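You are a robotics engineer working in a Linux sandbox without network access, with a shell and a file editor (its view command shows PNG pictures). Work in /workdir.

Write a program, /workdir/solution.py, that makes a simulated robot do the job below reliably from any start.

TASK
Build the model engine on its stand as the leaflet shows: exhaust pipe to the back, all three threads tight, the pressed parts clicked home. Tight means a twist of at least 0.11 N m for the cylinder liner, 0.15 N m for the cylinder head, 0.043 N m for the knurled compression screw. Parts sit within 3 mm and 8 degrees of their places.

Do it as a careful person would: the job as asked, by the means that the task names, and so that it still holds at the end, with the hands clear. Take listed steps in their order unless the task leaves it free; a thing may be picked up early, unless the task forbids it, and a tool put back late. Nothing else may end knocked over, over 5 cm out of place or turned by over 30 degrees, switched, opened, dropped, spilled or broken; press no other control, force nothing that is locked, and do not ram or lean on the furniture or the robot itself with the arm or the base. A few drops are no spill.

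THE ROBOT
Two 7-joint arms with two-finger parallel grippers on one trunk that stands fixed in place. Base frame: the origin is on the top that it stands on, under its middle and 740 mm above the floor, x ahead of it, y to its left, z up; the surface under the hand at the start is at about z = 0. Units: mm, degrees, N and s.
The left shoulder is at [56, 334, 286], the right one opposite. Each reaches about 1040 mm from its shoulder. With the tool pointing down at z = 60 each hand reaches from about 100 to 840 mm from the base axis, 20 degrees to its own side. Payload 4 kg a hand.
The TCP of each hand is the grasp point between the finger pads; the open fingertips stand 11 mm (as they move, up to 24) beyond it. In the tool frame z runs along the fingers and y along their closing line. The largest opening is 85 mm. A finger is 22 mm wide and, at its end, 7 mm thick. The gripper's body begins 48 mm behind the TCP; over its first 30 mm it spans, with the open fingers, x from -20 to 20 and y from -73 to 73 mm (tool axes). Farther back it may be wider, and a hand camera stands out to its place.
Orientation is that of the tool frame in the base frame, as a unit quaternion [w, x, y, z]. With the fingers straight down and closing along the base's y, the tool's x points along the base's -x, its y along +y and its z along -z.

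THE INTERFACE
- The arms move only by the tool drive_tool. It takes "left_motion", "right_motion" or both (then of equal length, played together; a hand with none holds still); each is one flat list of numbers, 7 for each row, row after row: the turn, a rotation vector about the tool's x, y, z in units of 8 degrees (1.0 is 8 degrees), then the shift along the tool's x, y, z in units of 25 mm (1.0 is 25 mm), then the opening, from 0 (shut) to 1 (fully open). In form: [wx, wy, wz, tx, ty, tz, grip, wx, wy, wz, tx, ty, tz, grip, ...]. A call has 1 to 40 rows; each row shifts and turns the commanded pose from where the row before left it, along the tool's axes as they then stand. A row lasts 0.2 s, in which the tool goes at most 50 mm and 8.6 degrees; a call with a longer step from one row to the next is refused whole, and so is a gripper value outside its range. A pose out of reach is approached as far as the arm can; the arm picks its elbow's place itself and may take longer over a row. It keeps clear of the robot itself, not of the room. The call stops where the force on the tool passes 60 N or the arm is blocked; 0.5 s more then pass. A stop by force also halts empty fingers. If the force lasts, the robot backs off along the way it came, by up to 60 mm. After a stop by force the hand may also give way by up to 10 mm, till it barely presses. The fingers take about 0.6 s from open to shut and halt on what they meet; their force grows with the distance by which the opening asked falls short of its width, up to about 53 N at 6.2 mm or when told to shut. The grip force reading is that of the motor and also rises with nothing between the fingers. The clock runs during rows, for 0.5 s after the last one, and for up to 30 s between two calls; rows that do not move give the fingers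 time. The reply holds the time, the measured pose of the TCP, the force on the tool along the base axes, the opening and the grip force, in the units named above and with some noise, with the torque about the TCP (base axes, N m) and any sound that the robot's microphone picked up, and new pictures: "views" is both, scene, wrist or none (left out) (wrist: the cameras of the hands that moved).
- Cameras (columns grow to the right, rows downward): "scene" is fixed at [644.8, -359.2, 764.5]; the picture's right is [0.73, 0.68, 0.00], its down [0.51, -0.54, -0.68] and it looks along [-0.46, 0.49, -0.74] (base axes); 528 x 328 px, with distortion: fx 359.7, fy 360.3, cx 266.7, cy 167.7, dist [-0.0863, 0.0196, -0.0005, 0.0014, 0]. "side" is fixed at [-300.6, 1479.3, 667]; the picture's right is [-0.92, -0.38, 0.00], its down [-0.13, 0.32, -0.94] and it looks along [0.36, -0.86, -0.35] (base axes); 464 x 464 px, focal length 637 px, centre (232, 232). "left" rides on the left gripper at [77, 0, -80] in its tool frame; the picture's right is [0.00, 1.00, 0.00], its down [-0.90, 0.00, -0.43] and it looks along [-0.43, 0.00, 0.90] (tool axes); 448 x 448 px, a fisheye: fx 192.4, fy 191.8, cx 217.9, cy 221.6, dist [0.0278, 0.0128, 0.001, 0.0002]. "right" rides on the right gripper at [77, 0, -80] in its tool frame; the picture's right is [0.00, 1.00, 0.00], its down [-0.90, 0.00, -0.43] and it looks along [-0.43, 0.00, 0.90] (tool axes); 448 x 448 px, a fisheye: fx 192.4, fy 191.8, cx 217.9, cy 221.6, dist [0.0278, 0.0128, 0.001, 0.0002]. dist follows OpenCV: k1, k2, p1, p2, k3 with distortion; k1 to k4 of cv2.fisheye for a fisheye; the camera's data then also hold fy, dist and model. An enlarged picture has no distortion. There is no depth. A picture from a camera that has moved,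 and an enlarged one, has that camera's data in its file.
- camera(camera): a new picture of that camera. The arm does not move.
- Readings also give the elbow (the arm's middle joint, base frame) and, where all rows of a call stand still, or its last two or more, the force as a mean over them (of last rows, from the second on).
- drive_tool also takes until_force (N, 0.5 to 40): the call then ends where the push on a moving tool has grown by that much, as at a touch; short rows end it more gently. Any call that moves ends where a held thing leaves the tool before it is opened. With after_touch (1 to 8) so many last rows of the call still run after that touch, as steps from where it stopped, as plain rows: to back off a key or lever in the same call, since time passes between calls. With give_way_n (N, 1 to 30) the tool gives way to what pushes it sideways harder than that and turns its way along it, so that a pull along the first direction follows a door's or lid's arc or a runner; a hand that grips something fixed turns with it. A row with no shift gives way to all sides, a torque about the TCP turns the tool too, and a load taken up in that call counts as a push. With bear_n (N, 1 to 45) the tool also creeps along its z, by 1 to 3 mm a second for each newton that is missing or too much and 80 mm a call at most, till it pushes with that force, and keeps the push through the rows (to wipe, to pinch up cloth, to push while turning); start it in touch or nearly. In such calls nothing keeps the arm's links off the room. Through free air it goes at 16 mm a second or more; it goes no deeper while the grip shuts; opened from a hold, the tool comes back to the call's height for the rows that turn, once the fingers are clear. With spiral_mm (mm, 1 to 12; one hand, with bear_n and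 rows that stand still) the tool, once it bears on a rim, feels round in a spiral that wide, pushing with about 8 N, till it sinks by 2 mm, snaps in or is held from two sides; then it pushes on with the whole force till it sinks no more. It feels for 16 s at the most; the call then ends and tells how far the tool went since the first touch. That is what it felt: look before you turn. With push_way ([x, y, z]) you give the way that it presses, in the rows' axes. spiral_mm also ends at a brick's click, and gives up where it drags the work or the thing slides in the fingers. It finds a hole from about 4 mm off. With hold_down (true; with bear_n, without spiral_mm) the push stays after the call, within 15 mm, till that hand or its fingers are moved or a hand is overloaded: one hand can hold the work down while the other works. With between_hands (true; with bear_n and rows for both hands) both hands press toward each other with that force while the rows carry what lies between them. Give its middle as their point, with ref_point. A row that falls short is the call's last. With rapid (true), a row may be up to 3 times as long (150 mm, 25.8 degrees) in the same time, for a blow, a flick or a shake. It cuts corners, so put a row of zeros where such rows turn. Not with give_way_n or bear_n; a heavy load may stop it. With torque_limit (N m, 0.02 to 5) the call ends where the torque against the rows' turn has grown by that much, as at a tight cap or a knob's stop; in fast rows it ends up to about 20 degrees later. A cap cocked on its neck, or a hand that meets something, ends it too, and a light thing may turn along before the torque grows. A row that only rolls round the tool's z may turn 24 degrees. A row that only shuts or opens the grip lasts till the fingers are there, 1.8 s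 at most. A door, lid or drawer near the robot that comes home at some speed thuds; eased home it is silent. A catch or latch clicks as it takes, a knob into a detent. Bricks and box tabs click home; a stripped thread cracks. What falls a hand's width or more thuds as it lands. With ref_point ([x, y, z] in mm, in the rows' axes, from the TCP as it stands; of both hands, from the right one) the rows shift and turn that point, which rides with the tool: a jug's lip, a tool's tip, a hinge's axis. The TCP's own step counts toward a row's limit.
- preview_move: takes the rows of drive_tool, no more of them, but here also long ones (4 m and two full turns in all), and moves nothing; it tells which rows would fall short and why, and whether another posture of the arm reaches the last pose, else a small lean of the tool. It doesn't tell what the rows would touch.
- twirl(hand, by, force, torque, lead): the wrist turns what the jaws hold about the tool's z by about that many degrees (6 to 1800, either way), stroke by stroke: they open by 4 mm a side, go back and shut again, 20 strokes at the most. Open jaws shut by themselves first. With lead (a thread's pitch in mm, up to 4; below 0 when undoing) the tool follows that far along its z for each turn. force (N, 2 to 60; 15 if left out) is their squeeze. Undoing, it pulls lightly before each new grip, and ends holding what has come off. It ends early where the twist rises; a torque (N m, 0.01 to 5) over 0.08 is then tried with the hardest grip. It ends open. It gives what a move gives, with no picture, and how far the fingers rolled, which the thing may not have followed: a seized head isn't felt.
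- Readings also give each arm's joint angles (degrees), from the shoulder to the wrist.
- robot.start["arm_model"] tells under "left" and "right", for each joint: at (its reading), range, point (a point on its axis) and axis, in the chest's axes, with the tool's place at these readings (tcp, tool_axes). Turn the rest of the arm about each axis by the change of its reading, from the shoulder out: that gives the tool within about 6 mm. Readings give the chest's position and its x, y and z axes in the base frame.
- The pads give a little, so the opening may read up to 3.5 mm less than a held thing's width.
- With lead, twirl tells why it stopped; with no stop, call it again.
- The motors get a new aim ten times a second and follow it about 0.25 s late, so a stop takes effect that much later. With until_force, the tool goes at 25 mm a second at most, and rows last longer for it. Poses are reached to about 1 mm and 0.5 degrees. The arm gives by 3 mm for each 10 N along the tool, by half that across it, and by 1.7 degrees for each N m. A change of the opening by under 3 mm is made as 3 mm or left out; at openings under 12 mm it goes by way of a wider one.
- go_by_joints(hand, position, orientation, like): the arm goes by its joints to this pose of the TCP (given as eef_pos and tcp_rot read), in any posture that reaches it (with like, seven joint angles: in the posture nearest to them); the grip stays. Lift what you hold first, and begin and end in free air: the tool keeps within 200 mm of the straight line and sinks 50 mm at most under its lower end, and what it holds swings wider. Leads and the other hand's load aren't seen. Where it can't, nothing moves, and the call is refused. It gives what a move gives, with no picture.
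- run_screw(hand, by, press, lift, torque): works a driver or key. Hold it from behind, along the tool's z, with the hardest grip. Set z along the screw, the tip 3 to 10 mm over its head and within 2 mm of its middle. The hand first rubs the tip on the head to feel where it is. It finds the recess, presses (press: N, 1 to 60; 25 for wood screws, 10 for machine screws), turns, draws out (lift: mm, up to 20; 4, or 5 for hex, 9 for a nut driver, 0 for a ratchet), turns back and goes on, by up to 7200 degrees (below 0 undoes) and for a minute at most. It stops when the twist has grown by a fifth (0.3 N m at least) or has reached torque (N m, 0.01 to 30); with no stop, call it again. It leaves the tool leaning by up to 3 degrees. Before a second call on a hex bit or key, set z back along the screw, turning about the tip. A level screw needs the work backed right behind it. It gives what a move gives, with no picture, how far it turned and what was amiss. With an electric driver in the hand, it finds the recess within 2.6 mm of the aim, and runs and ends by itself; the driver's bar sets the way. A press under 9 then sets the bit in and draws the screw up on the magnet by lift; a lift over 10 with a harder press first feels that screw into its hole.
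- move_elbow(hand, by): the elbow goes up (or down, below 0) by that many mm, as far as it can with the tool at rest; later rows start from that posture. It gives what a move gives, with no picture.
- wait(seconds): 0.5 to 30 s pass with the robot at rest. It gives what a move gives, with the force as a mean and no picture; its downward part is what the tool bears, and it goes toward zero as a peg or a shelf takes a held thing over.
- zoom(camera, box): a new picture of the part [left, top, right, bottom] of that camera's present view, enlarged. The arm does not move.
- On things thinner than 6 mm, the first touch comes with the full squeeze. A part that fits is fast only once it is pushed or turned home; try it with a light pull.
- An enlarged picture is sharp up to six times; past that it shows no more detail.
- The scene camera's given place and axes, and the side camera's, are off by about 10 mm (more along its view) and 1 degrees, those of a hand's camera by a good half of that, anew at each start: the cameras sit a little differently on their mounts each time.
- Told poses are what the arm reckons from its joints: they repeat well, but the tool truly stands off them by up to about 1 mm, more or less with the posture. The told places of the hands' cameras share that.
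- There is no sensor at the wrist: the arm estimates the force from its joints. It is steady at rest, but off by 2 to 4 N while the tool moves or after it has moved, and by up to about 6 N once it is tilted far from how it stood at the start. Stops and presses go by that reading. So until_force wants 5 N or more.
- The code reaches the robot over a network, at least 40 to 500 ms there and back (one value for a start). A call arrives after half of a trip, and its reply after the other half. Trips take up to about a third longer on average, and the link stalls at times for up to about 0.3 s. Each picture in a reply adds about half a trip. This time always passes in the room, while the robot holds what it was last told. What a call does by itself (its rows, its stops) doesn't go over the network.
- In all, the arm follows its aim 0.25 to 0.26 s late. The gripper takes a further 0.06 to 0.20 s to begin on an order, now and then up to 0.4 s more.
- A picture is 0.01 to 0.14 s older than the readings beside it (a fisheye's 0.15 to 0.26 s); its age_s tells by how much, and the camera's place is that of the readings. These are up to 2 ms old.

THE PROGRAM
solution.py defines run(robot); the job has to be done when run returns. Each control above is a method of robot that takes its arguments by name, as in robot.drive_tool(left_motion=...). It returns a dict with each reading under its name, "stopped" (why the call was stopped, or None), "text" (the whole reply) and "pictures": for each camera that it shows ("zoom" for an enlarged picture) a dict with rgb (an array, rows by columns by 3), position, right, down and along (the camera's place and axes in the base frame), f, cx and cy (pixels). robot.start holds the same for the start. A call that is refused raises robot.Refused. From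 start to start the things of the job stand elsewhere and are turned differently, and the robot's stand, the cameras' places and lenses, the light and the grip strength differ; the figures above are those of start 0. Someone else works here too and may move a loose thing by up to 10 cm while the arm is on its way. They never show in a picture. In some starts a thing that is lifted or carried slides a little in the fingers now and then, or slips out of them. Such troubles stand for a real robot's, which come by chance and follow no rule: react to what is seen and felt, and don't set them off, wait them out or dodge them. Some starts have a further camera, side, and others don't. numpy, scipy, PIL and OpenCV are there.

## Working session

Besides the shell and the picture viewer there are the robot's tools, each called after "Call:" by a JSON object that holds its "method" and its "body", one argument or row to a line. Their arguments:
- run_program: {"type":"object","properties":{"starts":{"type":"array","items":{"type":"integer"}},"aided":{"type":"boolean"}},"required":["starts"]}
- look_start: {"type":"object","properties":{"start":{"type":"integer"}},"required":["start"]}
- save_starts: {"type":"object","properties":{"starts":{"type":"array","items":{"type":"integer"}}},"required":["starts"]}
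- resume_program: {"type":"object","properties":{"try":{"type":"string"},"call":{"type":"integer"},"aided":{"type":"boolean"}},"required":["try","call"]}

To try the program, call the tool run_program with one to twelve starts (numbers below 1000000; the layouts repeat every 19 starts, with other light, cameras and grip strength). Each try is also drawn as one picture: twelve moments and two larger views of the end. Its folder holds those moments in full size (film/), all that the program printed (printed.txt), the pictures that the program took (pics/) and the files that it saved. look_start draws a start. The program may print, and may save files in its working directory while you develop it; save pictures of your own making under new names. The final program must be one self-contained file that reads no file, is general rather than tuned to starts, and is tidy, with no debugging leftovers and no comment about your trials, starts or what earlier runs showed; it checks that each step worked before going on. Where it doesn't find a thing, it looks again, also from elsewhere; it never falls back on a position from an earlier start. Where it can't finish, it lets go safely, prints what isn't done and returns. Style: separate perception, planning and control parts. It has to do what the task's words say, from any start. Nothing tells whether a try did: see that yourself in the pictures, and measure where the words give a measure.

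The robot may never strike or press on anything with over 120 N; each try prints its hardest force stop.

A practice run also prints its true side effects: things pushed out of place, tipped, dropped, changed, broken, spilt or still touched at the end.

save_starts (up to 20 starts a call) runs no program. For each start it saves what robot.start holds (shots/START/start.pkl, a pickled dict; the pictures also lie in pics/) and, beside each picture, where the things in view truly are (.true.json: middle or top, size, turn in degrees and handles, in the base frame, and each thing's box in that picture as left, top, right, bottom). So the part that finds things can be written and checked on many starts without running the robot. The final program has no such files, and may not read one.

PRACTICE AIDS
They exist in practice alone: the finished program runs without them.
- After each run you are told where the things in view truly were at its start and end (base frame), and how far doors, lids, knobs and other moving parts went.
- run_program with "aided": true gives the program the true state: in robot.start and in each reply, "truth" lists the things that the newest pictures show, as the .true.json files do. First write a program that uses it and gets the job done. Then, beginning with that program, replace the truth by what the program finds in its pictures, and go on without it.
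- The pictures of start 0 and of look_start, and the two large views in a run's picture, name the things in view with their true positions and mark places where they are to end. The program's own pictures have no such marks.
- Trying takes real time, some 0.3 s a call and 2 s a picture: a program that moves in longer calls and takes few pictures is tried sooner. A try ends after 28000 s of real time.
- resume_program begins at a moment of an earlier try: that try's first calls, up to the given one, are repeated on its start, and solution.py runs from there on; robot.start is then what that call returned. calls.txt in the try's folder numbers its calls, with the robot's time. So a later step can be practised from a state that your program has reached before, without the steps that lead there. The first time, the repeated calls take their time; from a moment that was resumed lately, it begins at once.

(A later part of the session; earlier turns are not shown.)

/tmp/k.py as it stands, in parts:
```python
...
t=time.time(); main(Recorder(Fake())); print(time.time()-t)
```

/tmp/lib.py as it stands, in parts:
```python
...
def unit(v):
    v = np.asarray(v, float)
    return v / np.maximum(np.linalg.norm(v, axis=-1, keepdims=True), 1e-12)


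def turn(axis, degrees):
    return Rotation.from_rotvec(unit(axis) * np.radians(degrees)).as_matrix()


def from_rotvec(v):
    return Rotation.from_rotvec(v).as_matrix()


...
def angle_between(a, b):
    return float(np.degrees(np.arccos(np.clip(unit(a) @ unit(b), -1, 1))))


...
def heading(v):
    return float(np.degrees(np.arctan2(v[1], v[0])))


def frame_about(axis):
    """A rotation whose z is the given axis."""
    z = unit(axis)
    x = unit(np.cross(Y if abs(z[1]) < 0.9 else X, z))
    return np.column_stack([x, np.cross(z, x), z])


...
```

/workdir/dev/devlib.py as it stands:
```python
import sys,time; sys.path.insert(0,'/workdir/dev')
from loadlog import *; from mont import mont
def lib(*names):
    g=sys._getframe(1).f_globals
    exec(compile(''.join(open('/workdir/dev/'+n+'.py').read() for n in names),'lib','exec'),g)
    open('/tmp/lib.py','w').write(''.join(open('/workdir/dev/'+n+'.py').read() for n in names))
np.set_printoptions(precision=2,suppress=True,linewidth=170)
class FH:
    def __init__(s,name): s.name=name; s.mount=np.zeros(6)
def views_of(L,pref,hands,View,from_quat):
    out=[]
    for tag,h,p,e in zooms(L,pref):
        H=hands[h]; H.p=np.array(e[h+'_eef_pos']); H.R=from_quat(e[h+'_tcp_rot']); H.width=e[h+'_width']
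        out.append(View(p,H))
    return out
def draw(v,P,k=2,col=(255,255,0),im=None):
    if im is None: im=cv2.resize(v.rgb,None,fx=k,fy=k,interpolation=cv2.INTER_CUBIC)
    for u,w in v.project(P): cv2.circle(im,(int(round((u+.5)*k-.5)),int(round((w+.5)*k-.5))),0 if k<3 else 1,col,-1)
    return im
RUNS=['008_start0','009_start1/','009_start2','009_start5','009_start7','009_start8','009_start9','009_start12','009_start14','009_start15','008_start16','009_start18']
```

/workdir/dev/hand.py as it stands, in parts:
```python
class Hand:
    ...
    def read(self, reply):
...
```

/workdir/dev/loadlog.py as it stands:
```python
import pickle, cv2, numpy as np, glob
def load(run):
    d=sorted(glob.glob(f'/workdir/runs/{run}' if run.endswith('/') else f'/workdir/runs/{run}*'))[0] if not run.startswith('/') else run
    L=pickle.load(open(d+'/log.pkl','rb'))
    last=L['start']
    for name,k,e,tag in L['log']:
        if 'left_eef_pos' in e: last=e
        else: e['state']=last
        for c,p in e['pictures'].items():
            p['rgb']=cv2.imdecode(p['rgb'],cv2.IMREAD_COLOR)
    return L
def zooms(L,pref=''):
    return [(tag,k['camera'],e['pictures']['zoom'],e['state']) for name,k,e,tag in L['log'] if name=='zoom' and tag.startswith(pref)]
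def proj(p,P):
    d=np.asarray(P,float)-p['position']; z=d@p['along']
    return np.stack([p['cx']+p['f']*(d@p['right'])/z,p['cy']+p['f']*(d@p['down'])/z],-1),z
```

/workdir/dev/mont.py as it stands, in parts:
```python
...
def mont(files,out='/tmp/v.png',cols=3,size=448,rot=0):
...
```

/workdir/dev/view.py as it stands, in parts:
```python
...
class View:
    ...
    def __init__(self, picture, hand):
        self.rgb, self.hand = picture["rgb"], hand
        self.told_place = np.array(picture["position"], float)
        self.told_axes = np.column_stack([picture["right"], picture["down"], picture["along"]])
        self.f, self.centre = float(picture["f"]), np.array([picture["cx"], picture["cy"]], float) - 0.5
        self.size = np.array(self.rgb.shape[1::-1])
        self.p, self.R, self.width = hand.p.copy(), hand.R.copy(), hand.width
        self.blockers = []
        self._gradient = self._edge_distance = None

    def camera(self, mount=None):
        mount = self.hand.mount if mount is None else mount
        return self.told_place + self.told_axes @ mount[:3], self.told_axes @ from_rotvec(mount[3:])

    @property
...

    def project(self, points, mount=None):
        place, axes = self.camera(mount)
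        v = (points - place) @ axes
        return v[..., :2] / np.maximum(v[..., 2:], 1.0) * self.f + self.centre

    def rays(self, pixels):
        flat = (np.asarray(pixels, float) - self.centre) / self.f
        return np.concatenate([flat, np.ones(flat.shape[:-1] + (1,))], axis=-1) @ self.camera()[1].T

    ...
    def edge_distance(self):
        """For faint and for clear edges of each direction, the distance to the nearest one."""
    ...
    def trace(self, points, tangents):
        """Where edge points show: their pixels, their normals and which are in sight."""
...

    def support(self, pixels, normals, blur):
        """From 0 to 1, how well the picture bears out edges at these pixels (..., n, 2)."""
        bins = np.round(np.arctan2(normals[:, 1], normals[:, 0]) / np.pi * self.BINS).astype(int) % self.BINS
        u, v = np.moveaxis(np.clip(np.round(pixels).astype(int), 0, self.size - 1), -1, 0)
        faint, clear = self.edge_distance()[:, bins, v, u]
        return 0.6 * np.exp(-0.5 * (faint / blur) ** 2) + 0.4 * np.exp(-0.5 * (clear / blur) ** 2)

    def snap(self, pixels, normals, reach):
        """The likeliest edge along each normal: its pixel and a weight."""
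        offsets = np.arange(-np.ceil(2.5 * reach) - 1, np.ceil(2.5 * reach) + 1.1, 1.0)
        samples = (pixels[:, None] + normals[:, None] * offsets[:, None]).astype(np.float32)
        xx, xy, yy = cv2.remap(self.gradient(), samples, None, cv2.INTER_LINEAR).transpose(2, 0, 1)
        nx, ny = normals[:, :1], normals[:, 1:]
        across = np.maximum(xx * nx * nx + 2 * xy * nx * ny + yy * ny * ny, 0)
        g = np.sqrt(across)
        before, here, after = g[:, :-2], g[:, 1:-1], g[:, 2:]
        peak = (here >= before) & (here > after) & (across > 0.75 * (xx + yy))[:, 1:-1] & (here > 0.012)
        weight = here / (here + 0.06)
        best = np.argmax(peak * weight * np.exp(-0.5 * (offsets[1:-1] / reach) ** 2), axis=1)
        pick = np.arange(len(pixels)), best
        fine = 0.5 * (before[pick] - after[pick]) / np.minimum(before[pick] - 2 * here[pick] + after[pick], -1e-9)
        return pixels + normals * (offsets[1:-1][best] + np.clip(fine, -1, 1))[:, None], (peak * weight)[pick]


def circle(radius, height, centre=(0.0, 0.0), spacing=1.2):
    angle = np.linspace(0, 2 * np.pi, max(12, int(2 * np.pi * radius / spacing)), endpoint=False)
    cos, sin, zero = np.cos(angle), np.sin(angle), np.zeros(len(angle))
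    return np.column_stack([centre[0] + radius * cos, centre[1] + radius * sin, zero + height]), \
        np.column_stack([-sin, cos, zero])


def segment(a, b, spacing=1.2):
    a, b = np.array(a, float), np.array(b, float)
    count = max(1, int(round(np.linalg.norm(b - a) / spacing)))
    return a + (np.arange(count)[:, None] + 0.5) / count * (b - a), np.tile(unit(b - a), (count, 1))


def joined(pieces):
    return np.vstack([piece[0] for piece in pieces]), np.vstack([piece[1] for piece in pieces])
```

View /tmp/v.png

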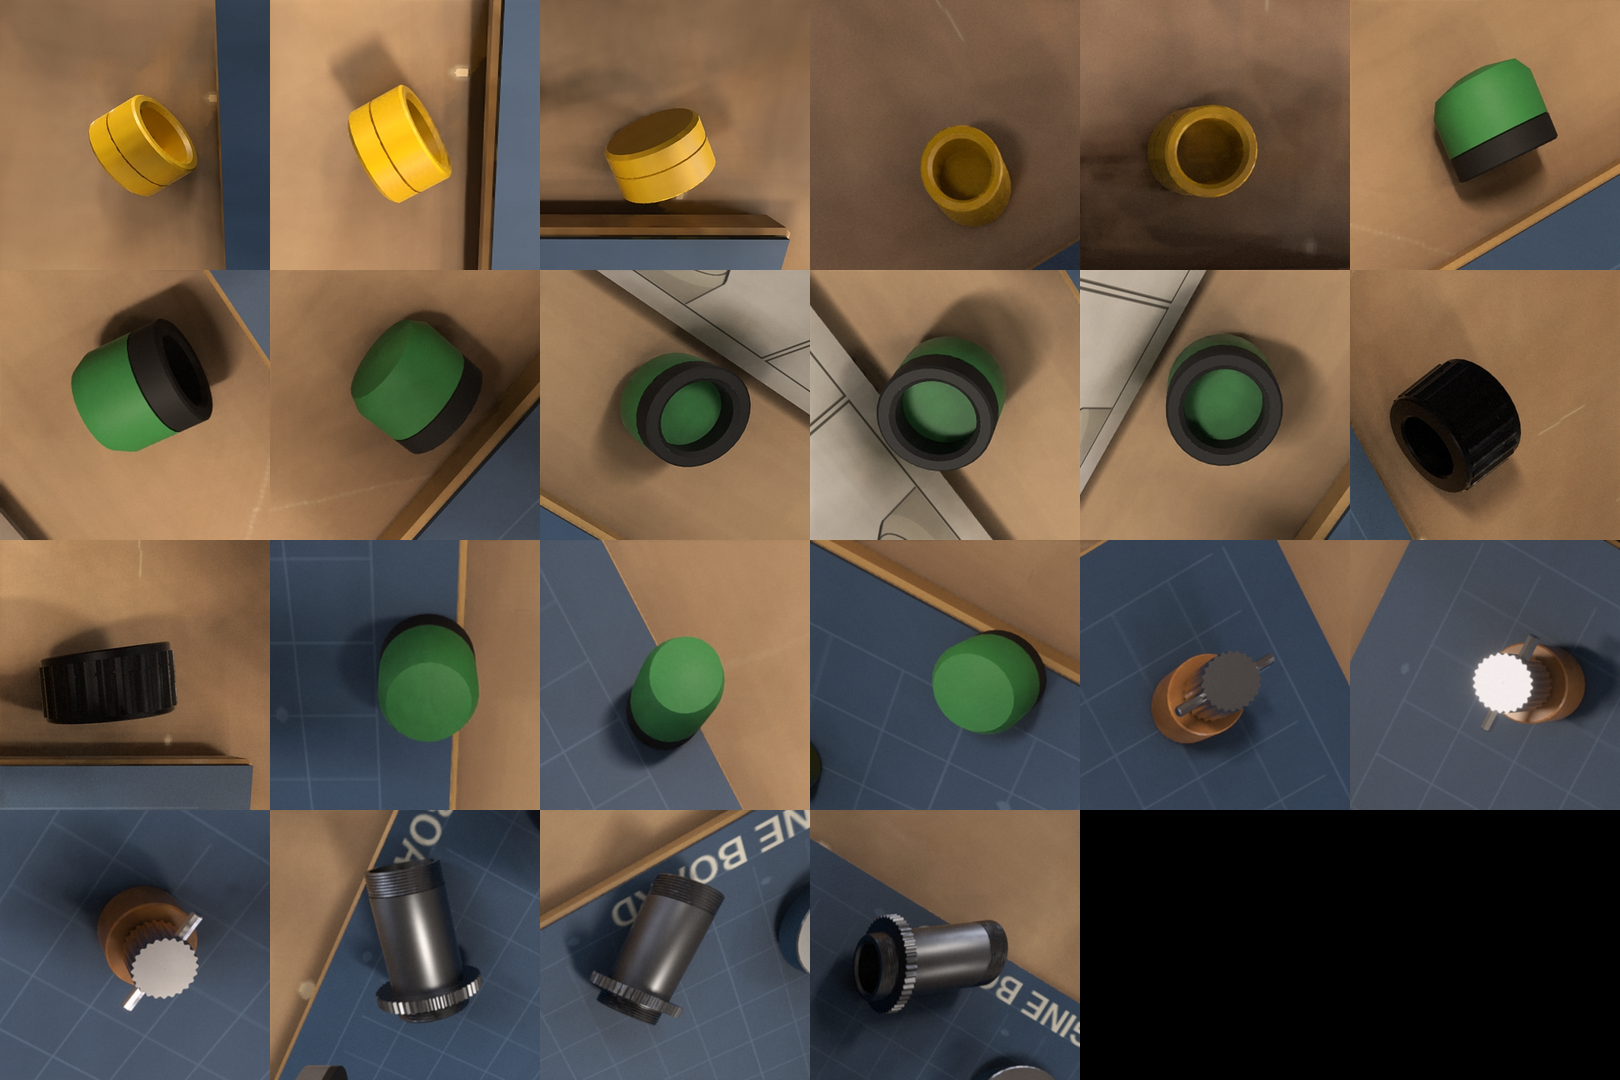

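```bash
cd /workdir/dev; cat > shape.py <<'E'


class Shape:
    """A turned part. The profile's corners are (radius, height over the foot, how plainly the rim shows),
    from the inside over the foot and up the outside; a rod may stand out along the part's x."""

    CELL = 0.2

    def __init__(self, profile, rod=None):
        self.profile, self.rod = np.array(profile, float), rod
        self.radius, self.length = self.profile[:, :2].max(axis=0)
        self.reach = max(np.hypot(self.radius, self.length / 2), rod[1] if rod else 0)
        corners = np.vstack([self.profile[:, :2], self.profile[::-1, :2] * [-1, 1]]) + [self.radius + 1, 1]
        grid = np.zeros((int((self.length + 2) / self.CELL), int((2 * self.radius + 2) / self.CELL)), np.uint8)
        for half in np.split(corners, 2):
            cv2.fillPoly(grid, [np.round(half / self.CELL * 16).astype(np.int32)], 1, shift=4)
        self.grid = cv2.erode(grid, np.ones((3, 3), np.uint8)).astype(bool)
        rims = [(circle(r, h, spacing=self.reach / 14), plain) for r, h, plain in self.profile if plain > 0]
        self.rims = *joined([rim for rim, _ in rims]), np.concatenate([[plain] * len(rim[0]) for rim, plain in rims])

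    def contains(self, points):
        row = ((points[..., 2] + 1) / self.CELL + 0.5).astype(int)
        column = ((np.hypot(points[..., 0], points[..., 1]) + self.radius + 1) / self.CELL + 0.5).astype(int)
        return self.grid[np.clip(row, 0, len(self.grid) - 1), np.minimum(column, self.grid.shape[1] - 1)]

    def outlines(self, eye):
        """The lines along which the sides turn away from an eye in the part's frame."""
        across, bearing = np.hypot(eye[0], eye[1]) + 1e-6, np.arctan2(eye[1], eye[0])
        lines = []
        for (r0, h0, _), (r1, h1, _) in zip(self.profile[:-1], self.profile[1:]):
            if h1 - h0 > 2:
                cosine = (r0 + (r1 - r0) / (h1 - h0) * (eye[2] - h0)) / across
                for side in ((-1, 1) if abs(cosine) < 1 else ()):
                    angle = bearing + side * np.arccos(cosine)
                    out = np.array([np.cos(angle), np.sin(angle), 0])
                    lines.append(segment(r0 * out + h0 * Z, r1 * out + h1 * Z, self.reach / 14))
        return lines

    def rod_outlines(self, eye):
        start, end, radius, height = self.rod
        out = radius * unit(np.cross(X, eye - height * Z))
        lines = [segment(start * X + height * Z + side * out, end * X + height * Z + side * out, self.reach / 25)
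                 for side in (-1, 1)]
        for x in (start, end):
            points, tangents = circle(radius, x, spacing=self.reach / 14)
            lines.append((points[:, [2, 0, 1]] + height * Z, tangents[:, [2, 0, 1]]))
        return lines

    def edges(self, eye, with_rod=True):
        """Points, tangents and weights of the edges that the part itself does not hide."""
        lines = self.outlines(eye) + (self.rod_outlines(eye) if self.rod and with_rod else [])
        points, tangents = joined([self.rims] + lines)
        weights = np.append(self.rims[2], np.ones(len(points) - len(self.rims[2])))
        steps = 0.6 * (3.4 * self.reach) ** np.linspace(0, 1, 22)
        shown = ~self.contains(points[:, None] + unit(eye - points)[:, None] * steps[:, None]).any(axis=1)
        return points[shown], tangents[shown], weights[shown]


class Pose:
    """Where a part's middle is and how the part is turned; its z leads from the foot to the top."""

    def __init__(self, shape, centre, rot):
        self.shape, self.centre, self.rot = shape, np.array(centre, float), np.array(rot, float)
        self.score = self.fit = 0.0

    @property
    def axis(self):
        return self.rot[:, 2]

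    @property
    def foot(self):
        return self.at(0)

    @property
    def tilt(self):
        return angle_between(self.axis, Z)

    def at(self, height):
        return self.centre + self.axis * (height - self.shape.length / 2)

    def moved(self, step):
        return Pose(self.shape, self.centre + step[:3], from_rotvec(step[3:]) @ self.rot)

    def edges(self, view, with_rod=True):
        points, tangents, weights = self.shape.edges((view.place - self.foot) @ self.rot, with_rod)
        return points @ self.rot.T + self.foot, tangents @ self.rot.T, weights


def sphere_directions(count):
    height = np.linspace(1, -1, count)
    angle = np.arange(count) * np.pi * (3 - np.sqrt(5))
    return np.column_stack([np.sqrt(1 - height ** 2) * np.cos(angle), np.sqrt(1 - height ** 2) * np.sin(angle), height])


EDGE_BY_CHANCE = 0.3


def slide(pose, views, reach, step, with_rod=False):
    """Slides the part's outline over each picture and moves the part to where the best places meet."""
    offsets = np.arange(-reach, reach + step / 2, step)
    offsets = np.stack(np.meshgrid(offsets, offsets), axis=-1).reshape(-1, 2)
    normal, pull, score = 0.02 * np.eye(3), 0.02 * pose.centre, 0.0
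    for view in views:
        points, tangents, weights = pose.edges(view, with_rod)
        pixels, normals, seen = view.trace(points, tangents)
        scale = view.scale(pose.centre)
        scores = (view.support(pixels, normals, offsets * scale, step * scale * 0.6) - EDGE_BY_CHANCE) @ (weights * seen)
        ray = unit(view.rays(view.project(pose.centre) + offsets[scores.argmax()] * scale))
        across = np.eye(3) - np.outer(ray, ray)
        normal, pull, score = normal + across, pull + across @ view.place, score + scores.max()
    found = Pose(pose.shape, np.linalg.solve(normal, pull), pose.rot)
    found.score = score
    return found


def rate(pose, views, with_rod=True):
    """Sets how much of the part's edges the pictures bear out, in sum (score) and on average (fit)."""
    borne = total = 0.0
    for view in views:
        points, tangents, weights = pose.edges(view, with_rod)
        pixels, normals, seen = view.trace(points, tangents)
        blur = max(1.0, 0.3 * view.scale(pose.centre))
        borne += view.support(pixels, normals, np.zeros((1, 2)), blur)[0] @ (weights * seen)
        total += weights @ seen
    pose.score, pose.fit = borne - EDGE_BY_CHANCE * total, borne / max(total, 1.0)
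    return pose


def refine(pose, views, reaches=(1.5, 1.0, 0.7, 0.5, 0.35, 0.3), with_rod=True, prior=None):
    """Draws the part's edges onto those of the pictures. A prior is a pose and its 6 x 6 stiffness."""
    for reach in reaches:
        rows, errors, trust = [], [], []
        for view in views:
            points, tangents, weights = pose.edges(view, with_rod)
            pixels, normals, seen = view.trace(points, tangents)
            scale = view.scale(pose.centre)
            found, strength = view.snap(pixels, normals, max(1.0, reach * scale))
            error = np.sum((found - pixels) * normals, axis=1) / scale
            push = view.lift(points, normals) / scale
            rows.append(np.hstack([push, np.cross(points - pose.centre, push)]))
            errors.append(error)
            trust.append(weights * seen * strength / (1 + (error / reach) ** 2))
        J, error, weight = np.vstack(rows), np.concatenate(errors), np.concatenate(trust)
        normal, pull = J.T @ (J * weight[:, None]) + np.diag([0.1] * 3 + [10.0] * 3), J.T @ (weight * error)
        if prior:
            expected, stiffness = prior
            normal = normal + stiffness
            pull = pull + stiffness @ np.append(expected.centre - pose.centre, np.cross(pose.axis, expected.axis))
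        pose = pose.moved(np.linalg.solve(normal, pull))
    return rate(pose, views, with_rod)


def find_rod(pose, views):
    """Turns the part about its axis until its rod matches the pictures."""
    turned = [rate(Pose(pose.shape, pose.centre, pose.rot @ turn(Z, angle)), views) for angle in range(0, 360, 3)]
    return refine(max(turned, key=lambda p: p.score), views, (0.7, 0.5, 0.35, 0.3))


def search(shape, near, views, reach=12.0):
    """The pose of a part that lies near a point, turned any way."""
    step = max(1.2, shape.reach / 12)
    rough = [slide(Pose(shape, near, frame_about(axis)), views, reach, step) for axis in sphere_directions(260)]
    picked = []
    for pose in sorted(rough, key=lambda p: -p.score):
        if len(picked) < 5 and all(angle_between(pose.axis, other.axis) > 22 for other in picked):
            picked.append(pose)
    picked += [rough[0], rough[-1]]
    picked += [Pose(shape, pose.centre, pose.rot @ turn(X, 180)) for pose in picked[:3]]
    fitted = [refine(slide(pose, views, 3 * step, step * 0.6), views, with_rod=False) for pose in picked]
    best = max(fitted, key=lambda p: p.score)
    best = max(best, refine(Pose(shape, best.centre, best.rot @ turn(X, 180)), views, with_rod=False), key=lambda p: p.score)
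    best.rivals = fitted
    return find_rod(best, views) if shape.rod else best
E
python3 - <<'E'
s=open('view.py').read()
a=s.index('    def support(self'); b=s.index('    def snap(self')
s=s[:a]+'''    def lift(self, points, normals):
        """How far each edge point moves along its normal in the picture, for each millimetre in space."""
        place, axes = self.camera()
        v = (points - place) @ axes
        inward = -np.sum(normals * v[:, :2], axis=1) / v[:, 2]
        return np.column_stack([normals, inward]) @ axes.T * (self.f / v[:, 2:])

    def support(self, pixels, normals, offsets, blur):
        """From 0 to 1, how well the picture bears out edges at these pixels, for each offset."""
        level = round(2 * np.log2(blur))
        if level not in self._support:
            faint, clear = np.exp(-0.5 * np.minimum(self.edge_distance() / 2 ** (level / 2), 8) ** 2)
            self._support[level] = 0.6 * faint + 0.4 * clear
        bins = np.round(np.arctan2(normals[:, 1], normals[:, 0]) / np.pi * self.BINS).astype(int) % self.BINS
        u, v = (np.clip(np.round(pixels[:, i]).astype(np.int32) + np.round(offsets[:, i:i + 1]).astype(np.int32),
                        0, self.size[i] - 1) for i in (0, 1))
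        return self._support[level].take((bins * self.size[1] + v) * self.size[0] + u)

'''+s[b:]
s=s.replace("self._gradient = self._edge_distance = None","self._gradient = self._edge_distance = None\n        self._support = {}")
s=s.replace('''    def camera(self, mount=None):
        mount = self.hand.mount if mount is None else mount
        return self.told_place + self.told_axes @ mount[:3], self.told_axes @ from_rotvec(mount[3:])
''','''    def camera(self):
        shift, spin = self.hand.mount
        return self.told_place + self.told_axes @ shift, self.told_axes @ spin
''').replace('''    def project(self, points, mount=None):
        place, axes = self.camera(mount)''','''    def project(self, points):
        place, axes = self.camera()''')
open('view.py','w').write(s)
s=open('devlib.py').read()
s=s.replace("s.mount=np.zeros(6)","s.mount=(np.zeros(3),np.eye(3))")
s+='''
import pickle
from scipy.spatial.transform import Rotation as _R
def hands_of(r):
    M=pickle.load(open('/workdir/dev/mounts_cam.pkl','rb')); H={h:FH(h) for h in('left','right')}
    for h in H: H[h].mount=(M[r,h][:3],_R.from_rotvec(M[r,h][3:]).as_matrix())
    return H
'''
open('devlib.py','w').write(s)
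E
cat > shapes0.py <<'E'
PROF={
'cylinder liner':([(10.6,0,.7),(13,0,1),(13,8,.5),(18.3,8,1),(18.3,12,1),(13,12,.5),(13,45,.5),(13,52,1),(10.6,52,.7)],None),
'cylinder head':([(3,10,0),(13,10,.2),(13,0,.6),(20.6,0,1),(20.6,23,1),(4,23,.4),(3,22,.3)],None),
'finned jacket':([(13.3,1,.4),(14.3,0,.7),(22,0,1),(22,22,1),(14.3,22,.7),(13.3,21,.4)],None),
'exhaust ring':([(13.3,1,.4),(14.3,0,.7),(21,0,1),(21,12,1),(14.3,12,.7),(13.3,11,.4)],(0,46,4.5,6)),
'contra piston':([(0,0,0),(9.5,0,.7),(10.5,1,.7),(10.5,14,.7),(9.5,15,.7),(0,15,0)],None),
'intake venturi':([(3.5,0,.5),(5.5,0,1),(5.5,8,.5),(8,8,1),(8,26,1),(6.8,26,.4),(4.2,23,.6),(3.5,20,0)],None),
'air filter':([(0,7,0),(8.2,7,.7),(8.2,0,.7),(11.5,0,1),(11.5,7,1),(12,7,.5),(12,20,.5),(9.3,24,1),(0,24,0)],None),
'tank cap':([(0,9,0),(8.2,9,.5),(8.2,.8,.5),(9,0,.5),(10.8,0,.5),(11.5,.7,.7),(11.5,8.5,.6),(11.5,12.8,.7),(10.3,14,.7),(0,14,0)],None),
'fuel tank':([(0,0,0),(20,0,1),(20,44,.6),(17,47,.6),(8,48,.3),(8,58,.5),(7,59,.5),(0,59,0)],None),
'knurled compression screw':([(0,0,0),(3,0,0),(3,18,0),(7.8,18,.5),(7.8,28,1),(0,28,0)],(-15,15,1.5,24)),
}
E
cat > t_fit.py <<'E'
from devlib import *
lib('a_geom','kin','space','view','shape')
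exec(open(sys.argv[1]).read())
names=[n for n in PROF if len(sys.argv)<3 or any(a in n for a in sys.argv[2:])]
rng=np.random.default_rng(0); out={}
try: out=pickle.load(open('fits.pkl','rb'))
except: pass
for r in RUNS:
    L=load(r); H=hands_of(r); T={t['name']:t for t in L['start']['truth']}
    for n in names:
        V=views_of(L,n,H,View,from_quat)
        if not V: continue
        S=Shape(*PROF[n]); c=np.array(T[n]['centre']); t=time.time()
        p=search(S,c+rng.normal(0,3,3),V)
        riv=[q.score for q in getattr(p,'rivals',[]) if angle_between(q.axis,p.axis)>30]
        out[r,n]=(p.centre,p.rot)
        print(r[4:].ljust(8),n[-8:].ljust(8),len(V),p.centre-c,'tilt %.1f/%d'%(p.tilt,T[n]['tilt']),'fit %.2f sc %.0f riv %.0f'%(p.fit,p.score,max(riv+[0])),'yaw %.0f'%heading(p.rot[:,0]) if S.rod else '','%.1fs'%(time.time()-t))
pickle.dump(out,open('fits.pkl','wb'))
E
python3 t_fit.py shapes0.py liner head cap
```

```text
start0   er liner 3 [ 0.68 -0.58 -0.13] tilt 61.2/119 fit 0.43 sc 59 riv 38  1.9s
start0   der head 2 [ 0.43  0.27 -0.77] tilt 0.3/0 fit 0.48 sc 46 riv 24  0.9s
start0   tank cap 2 [ 0.05 -0.56  0.5 ] tilt 0.3/0 fit 0.80 sc 163 riv 98  1.6s
start1/  er liner 2 [-0.61 -1.26 -0.57] tilt 96.4/98 fit 0.40 sc 32 riv 20  1.1s
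start1/  der head 2 [0.21 0.46 0.95] tilt 150.0/30 fit 0.61 sc 95 riv 95  0.9s
start1/  tank cap 3 [-0.28  0.08  0.92] tilt 0.4/0 fit 0.79 sc 230 riv 123  2.8s
start2   er liner 3 [0.89 0.23 2.52] tilt 94.3/98 fit 0.41 sc 48 riv 1  1.8s
start2   der head 2 [-0.07 -0.58 -1.73] tilt 31.6/32 fit 0.78 sc 125 riv 106  0.8s
start2   tank cap 3 [-0.19 -0.91  0.24] tilt 36.9/37 fit 0.77 sc 211 riv 89  2.7s
start5   er liner 3 [-1.45 -0.38  0.59] tilt 101.0/98 fit 0.36 sc 28 riv 0  2.0s
start5   der head 3 [-0.68  0.38 -1.54] tilt 0.8/0 fit 0.64 sc 133 riv 97  1.6s
start5   tank cap 3 [-0.8   1.33 -1.46] tilt 0.8/0 fit 0.52 sc 106 riv 45  2.6s
start7   er liner 3 [ 0.11 -0.6   0.47] tilt 94.4/98 fit 0.38 sc 35 riv 19  2.1s
start7   der head 3 [ 0.58 -0.82 -1.67] tilt 0.3/0 fit 0.66 sc 142 riv 109  2.4s
start7   tank cap 2 [ 1.7  -0.62 -0.42] tilt 179.1/180 fit 0.61 sc 134 riv 78  1.4s
start8   er liner 3 [-2.47  0.05  0.23] tilt 83.5/98 fit 0.40 sc 44 riv 25  1.7s
start8   der head 3 [ 0.17 -0.79 -0.14] tilt 27.9/27 fit 0.58 sc 106 riv 84  1.6s
start8   tank cap 3 [-0.37 -0.36  0.6 ] tilt 1.2/0 fit 0.71 sc 197 riv 82  2.7s
start9   er liner 3 [-1.1   0.14  1.89] tilt 80.9/76 fit 0.37 sc 29 riv 0  1.5s
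start9   der head 3 [-0.3   0.18 -1.62] tilt 0.5/0 fit 0.54 sc 92 riv 65  1.2s
start9   tank cap 3 [ 0.75 -0.11 -0.54] tilt 0.6/0 fit 0.59 sc 138 riv 60  2.1s
start12  er liner 3 [-0.49 -0.78 -1.51] tilt 106.6/108 fit 0.42 sc 57 riv 30  1.4s
start12  der head 3 [ 0.34  0.41 -0.61] tilt 178.7/0 fit 0.32 sc 11 riv 0  1.3s
start12  tank cap 3 [-1.8   0.31  0.74] tilt 1.2/0 fit 0.71 sc 197 riv 106  2.8s
start14  er liner 3 [0.37 0.4  2.09] tilt 97.2/98 fit 0.44 sc 62 riv 6  1.7s
start14  der head 2 [ 0.22 -0.31  0.34] tilt 0.9/0 fit 0.71 sc 109 riv 89  1.2s
start14  tank cap 3 [-1.   -0.01  0.34] tilt 0.3/0 fit 0.58 sc 132 riv 46  2.3s
start15  er liner 3 [-0.35 -0.68  0.09] tilt 81.6/98 fit 0.41 sc 51 riv 49  1.5s
start15  der head 3 [-0.16  1.16 -0.09] tilt 1.6/0 fit 0.61 sc 123 riv 89  1.3s
start15  tank cap 3 [-0.2   0.2   0.89] tilt 89.3/90 fit 0.71 sc 183 riv 115  2.2s
start16  er liner 3 [-0.32 -0.1   0.3 ] tilt 100.0/98 fit 0.45 sc 67 riv 56  1.6s
start16  der head 2 [-0.17 -0.3   0.32] tilt 89.9/90 fit 0.82 sc 111 riv 96  0.9s
start16  tank cap 3 [-0.48  0.87 -0.71] tilt 0.8/0 fit 0.58 sc 135 riv 71  2.2s
start18  er liner 3 [-0.01  1.2   0.14] tilt 82.2/98 fit 0.41 sc 51 riv 37  1.6s
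start18  der head 3 [ 0.28 -0.04 -0.01] tilt 24.9/24 fit 0.64 sc 135 riv 103  1.3s
start18  tank cap 3 [ 0.67 -1.01  0.33] tilt 0.3/0 fit 0.72 sc 199 riv 109  2.3s
```

```bash
cd /workdir/dev; cat > t_show.py <<'E'
from devlib import *
lib('a_geom','kin','space','view','shape')
exec(open(sys.argv[1]).read())
out=pickle.load(open('fits.pkl','rb')); ims=[]
for a in sys.argv[2:]:
    n,s,idx=(a.split(':')+['012'])[:3]
    n=[k for k in PROF if n in k][0]; r=[k for k in RUNS if k.strip('/').endswith('start'+s)][0]
    V=views_of(load(r),n,hands_of(r),View,from_quat); p=Pose(Shape(*PROF[n]),*out[r,n])
    for i,v in enumerate(V):
        if str(i) not in idx: continue
        v.rgb=(255*(v.rgb/255.)**0.6).astype(np.uint8)
        im=draw(v,p.edges(v)[0],k=3); c=(v.project(p.centre)*3).astype(int); h=int(p.shape.reach*v.scale(p.centre)*3.2)
        ims.append(im[max(0,c[1]-h):c[1]+h,max(0,c[0]-h):c[0]+h])
mont(ims,cols=3,size=520)
E
python3 t_show.py shapes0.py liner:14 head:16 head:12:0
```

```text
(no output)
```

View /tmp/v.png

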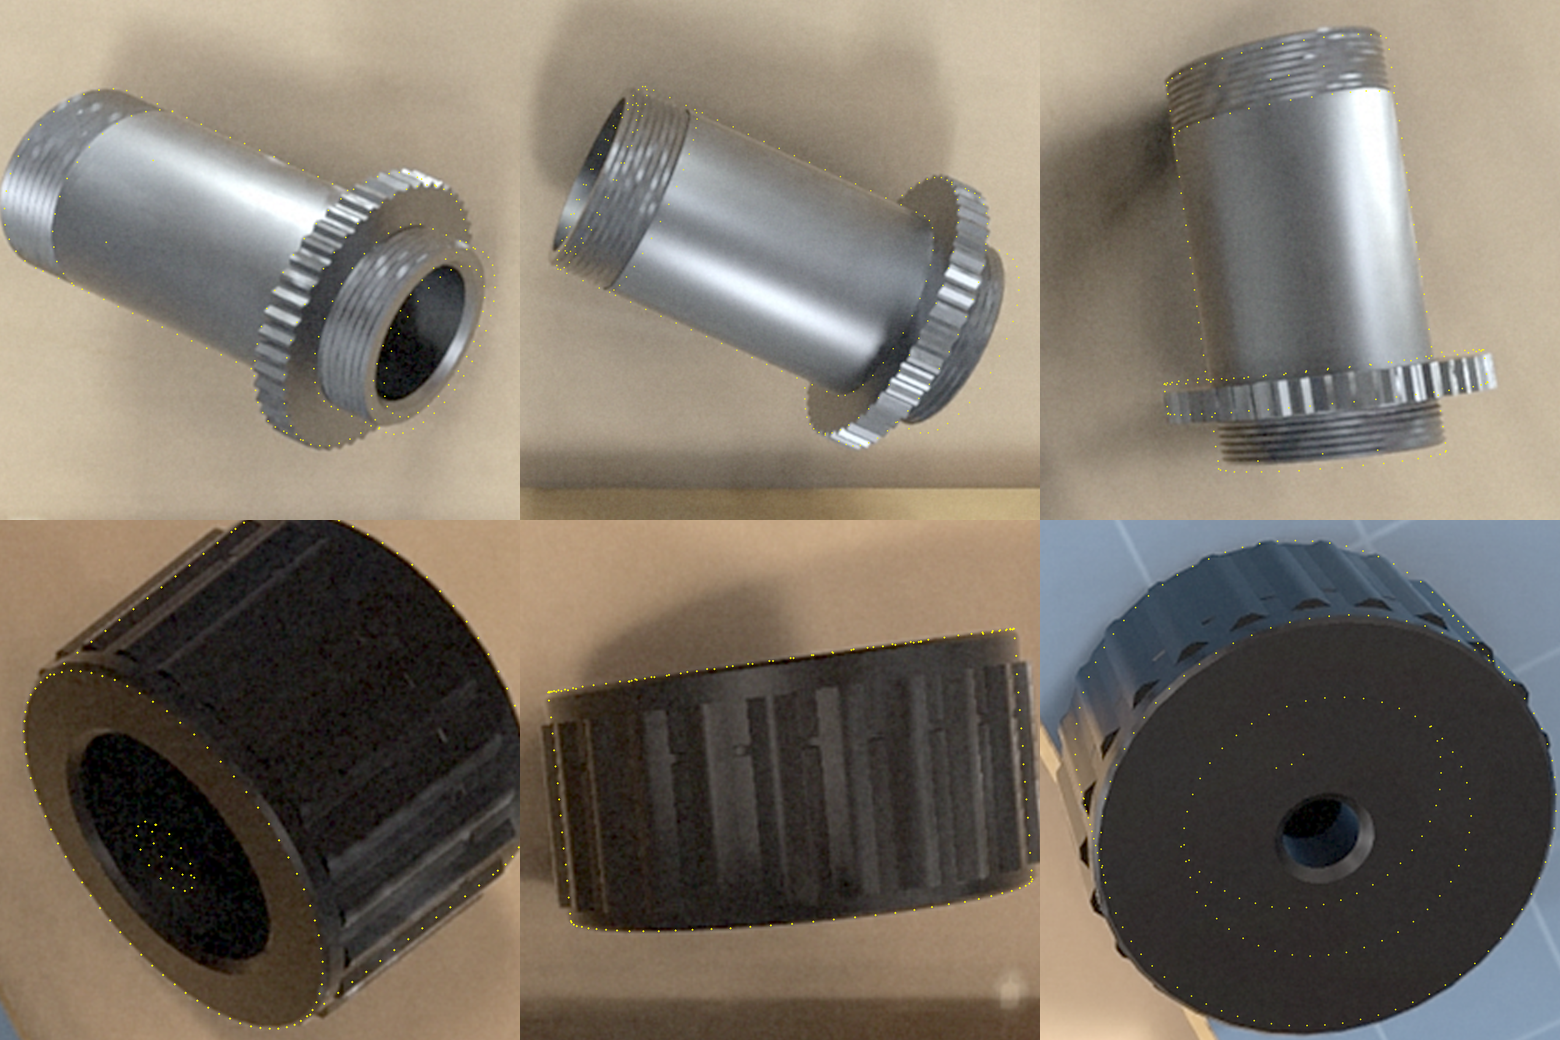

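```bash
cd /workdir/dev; cat > shapes0.py <<'E'
PROF={
'cylinder liner':([(9.6,0,.7),(12.4,0,1),(12.4,6.5,.3),(18.2,6.5,.7),(18.2,10.5,.7),(12.5,10.5,.5),(12.5,45,.7),(12.5,52,1),(11.2,52,.5)],None),
'cylinder head':([(3,10,0),(12.8,10,0),(12.8,1,.5),(14,0,.7),(20,0,1),(21,1.5,0),(21,20,0),(20,20,0),(20,23,1),(4,23,.8),(3,22,.8)],None),
'finned jacket':([(13,1,.4),(14,0,.7),(22,0,1),(22,22,1),(14,22,.7),(13,21,.4)],None),
'exhaust ring':([(13,1,.4),(14,0,.7),(21,0,1),(21,12,1),(14,12,.7),(13,11,.4)],(0,46,4.5,6)),
'contra piston':([(0,0,0),(9.5,0,.7),(10.5,1,.7),(10.5,14,.7),(9.5,15,.7),(0,15,0)],None),
'intake venturi':([(3.5,0,.5),(5.5,0,1),(5.5,8,.5),(8,8,1),(8,26,1),(6.8,26,.4),(4.2,23,.6),(3.5,20,0)],None),
'air filter':([(0,7,0),(8.2,7,.7),(8.2,0,.7),(11.5,0,1),(11.5,7,1),(12,7,.5),(12,20,.5),(9.3,24,1),(0,24,0)],None),
'tank cap':([(0,9,0),(8.2,9,.5),(8.2,.8,.5),(9,0,.5),(10.8,0,.5),(11.5,.7,.7),(11.5,8.5,.6),(11.5,12.8,.7),(10.3,14,.7),(0,14,0)],None),
'fuel tank':([(0,0,0),(20,0,1),(20,44,.6),(17,47,.6),(8,48,.3),(8,58,.5),(7,59,.5),(0,59,0)],None),
'knurled compression screw':([(0,0,0),(3,0,0),(3,18,0),(7.8,18,.5),(7.8,28,1),(0,28,0)],(-15,15,1.5,24)),
}
E
python3 t_fit.py shapes0.py > /tmp/o.txt; python3 - <<'E'
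import re,collections
d=collections.defaultdict(list)
for l in open('/tmp/o.txt'): d[l[9:17]].append(l)
for k,v in d.items():
    print(k,' '.join(re.search(r'tilt (\S+) fit (\S+)',l).expand(r'\1(\2)') for l in v))
E
python3 t_show.py shapes0.py jacket:14:0 ring:14:0 contra:14:1 venturi:14:01 tank:14:0 screw:14:01 filter:18:0
```

```text
er liner 60.6/119(0.46) 96.2/98(0.47) 96.2/98(0.56) 98.1/98(0.62) 95.8/98(0.55) 97.3/98(0.50) 76.9/76(0.62) 107.7/108(0.61) 97.7/98(0.59) 98.1/98(0.51) 97.7/98(0.58) 97.4/98(0.55)
der head 4.5/0(0.44) 28.5/30(0.59) 30.1/32(0.65) 1.9/0(0.46) 2.5/0(0.47) 23.8/27(0.56) 2.2/0(0.46) 9.0/0(0.24) 4.0/0(0.52) 7.6/0(0.45) 91.0/90(0.76) 23.1/24(0.57)
d jacket 0.3/0(0.86) 0.7/0(0.60) 0.3/0(0.74) 0.8/0(0.57) 0.8/0(0.64) 0.6/0(0.70) 1.2/0(0.62) 0.7/0(0.56) 179.6/0(0.65) 179.6/0(0.79) 179.4/0(0.67) 179.4/0(0.76)
ust ring 0.6/0(0.49) 0.9/0(0.48) 178.9/0(0.51) 178.6/0(0.50) 178.8/0(0.47) 179.5/0(0.47) 1.0/0(0.51) 179.4/0(0.49) 178.7/0(0.50) 179.5/0(0.47) 179.5/0(0.49) 179.1/0(0.54)
a piston 179.4/0(0.86) 179.9/0(0.67) 0.5/0(0.76) 179.8/0(0.80) 179.3/0(0.54) 0.7/0(0.76) 179.8/0(0.68) 179.4/0(0.61) 0.3/0(0.60) 179.7/0(0.84) 0.5/0(0.77) 0.3/0(0.68)
 venturi 88.7/90(0.64) 90.7/90(0.60) 88.7/90(0.55) 88.2/90(0.57) 89.8/90(0.63) 92.6/90(0.61) 85.3/90(0.62) 84.0/90(0.61) 86.8/90(0.61) 88.4/90(0.68) 90.9/90(0.57) 92.0/90(0.64)
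r filter 141.9/141(0.61) 0.8/0(0.52) 0.1/0(0.51) 2.6/0(0.43) 1.5/0(0.46) 0.8/0(0.45) 1.2/0(0.52) 178.4/180(0.61) 175.9/176(0.65) 1.2/0(0.49) 1.1/0(0.44) 90.6/90(0.61)
tank cap 0.3/0(0.80) 0.4/0(0.79) 36.9/37(0.77) 0.9/0(0.53) 179.1/180(0.61) 1.2/0(0.71) 0.5/0(0.59) 1.1/0(0.71) 0.3/0(0.58) 89.3/90(0.71) 0.9/0(0.58) 0.2/0(0.72)
uel tank 0.4/0(0.50) 179.6/0(0.62) 179.7/0(0.60) 0.4/0(0.43) 179.8/0(0.49) 0.2/0(0.40) 179.8/0(0.60) 0.5/0(0.41) 179.8/0(0.44) 179.0/0(0.49) 179.5/0(0.39) 0.2/0(0.52)
on screw 1.0/0(0.60) 1.2/0(0.56) 1.6/0(0.57) 0.4/0(0.41) 0.9/0(0.46) 2.1/0(0.52) 2.9/0(0.47) 3.1/0(0.54) 2.5/0(0.49) 2.6/0(0.53) 1.1/0(0.53) 1.3/0(0.55)
```

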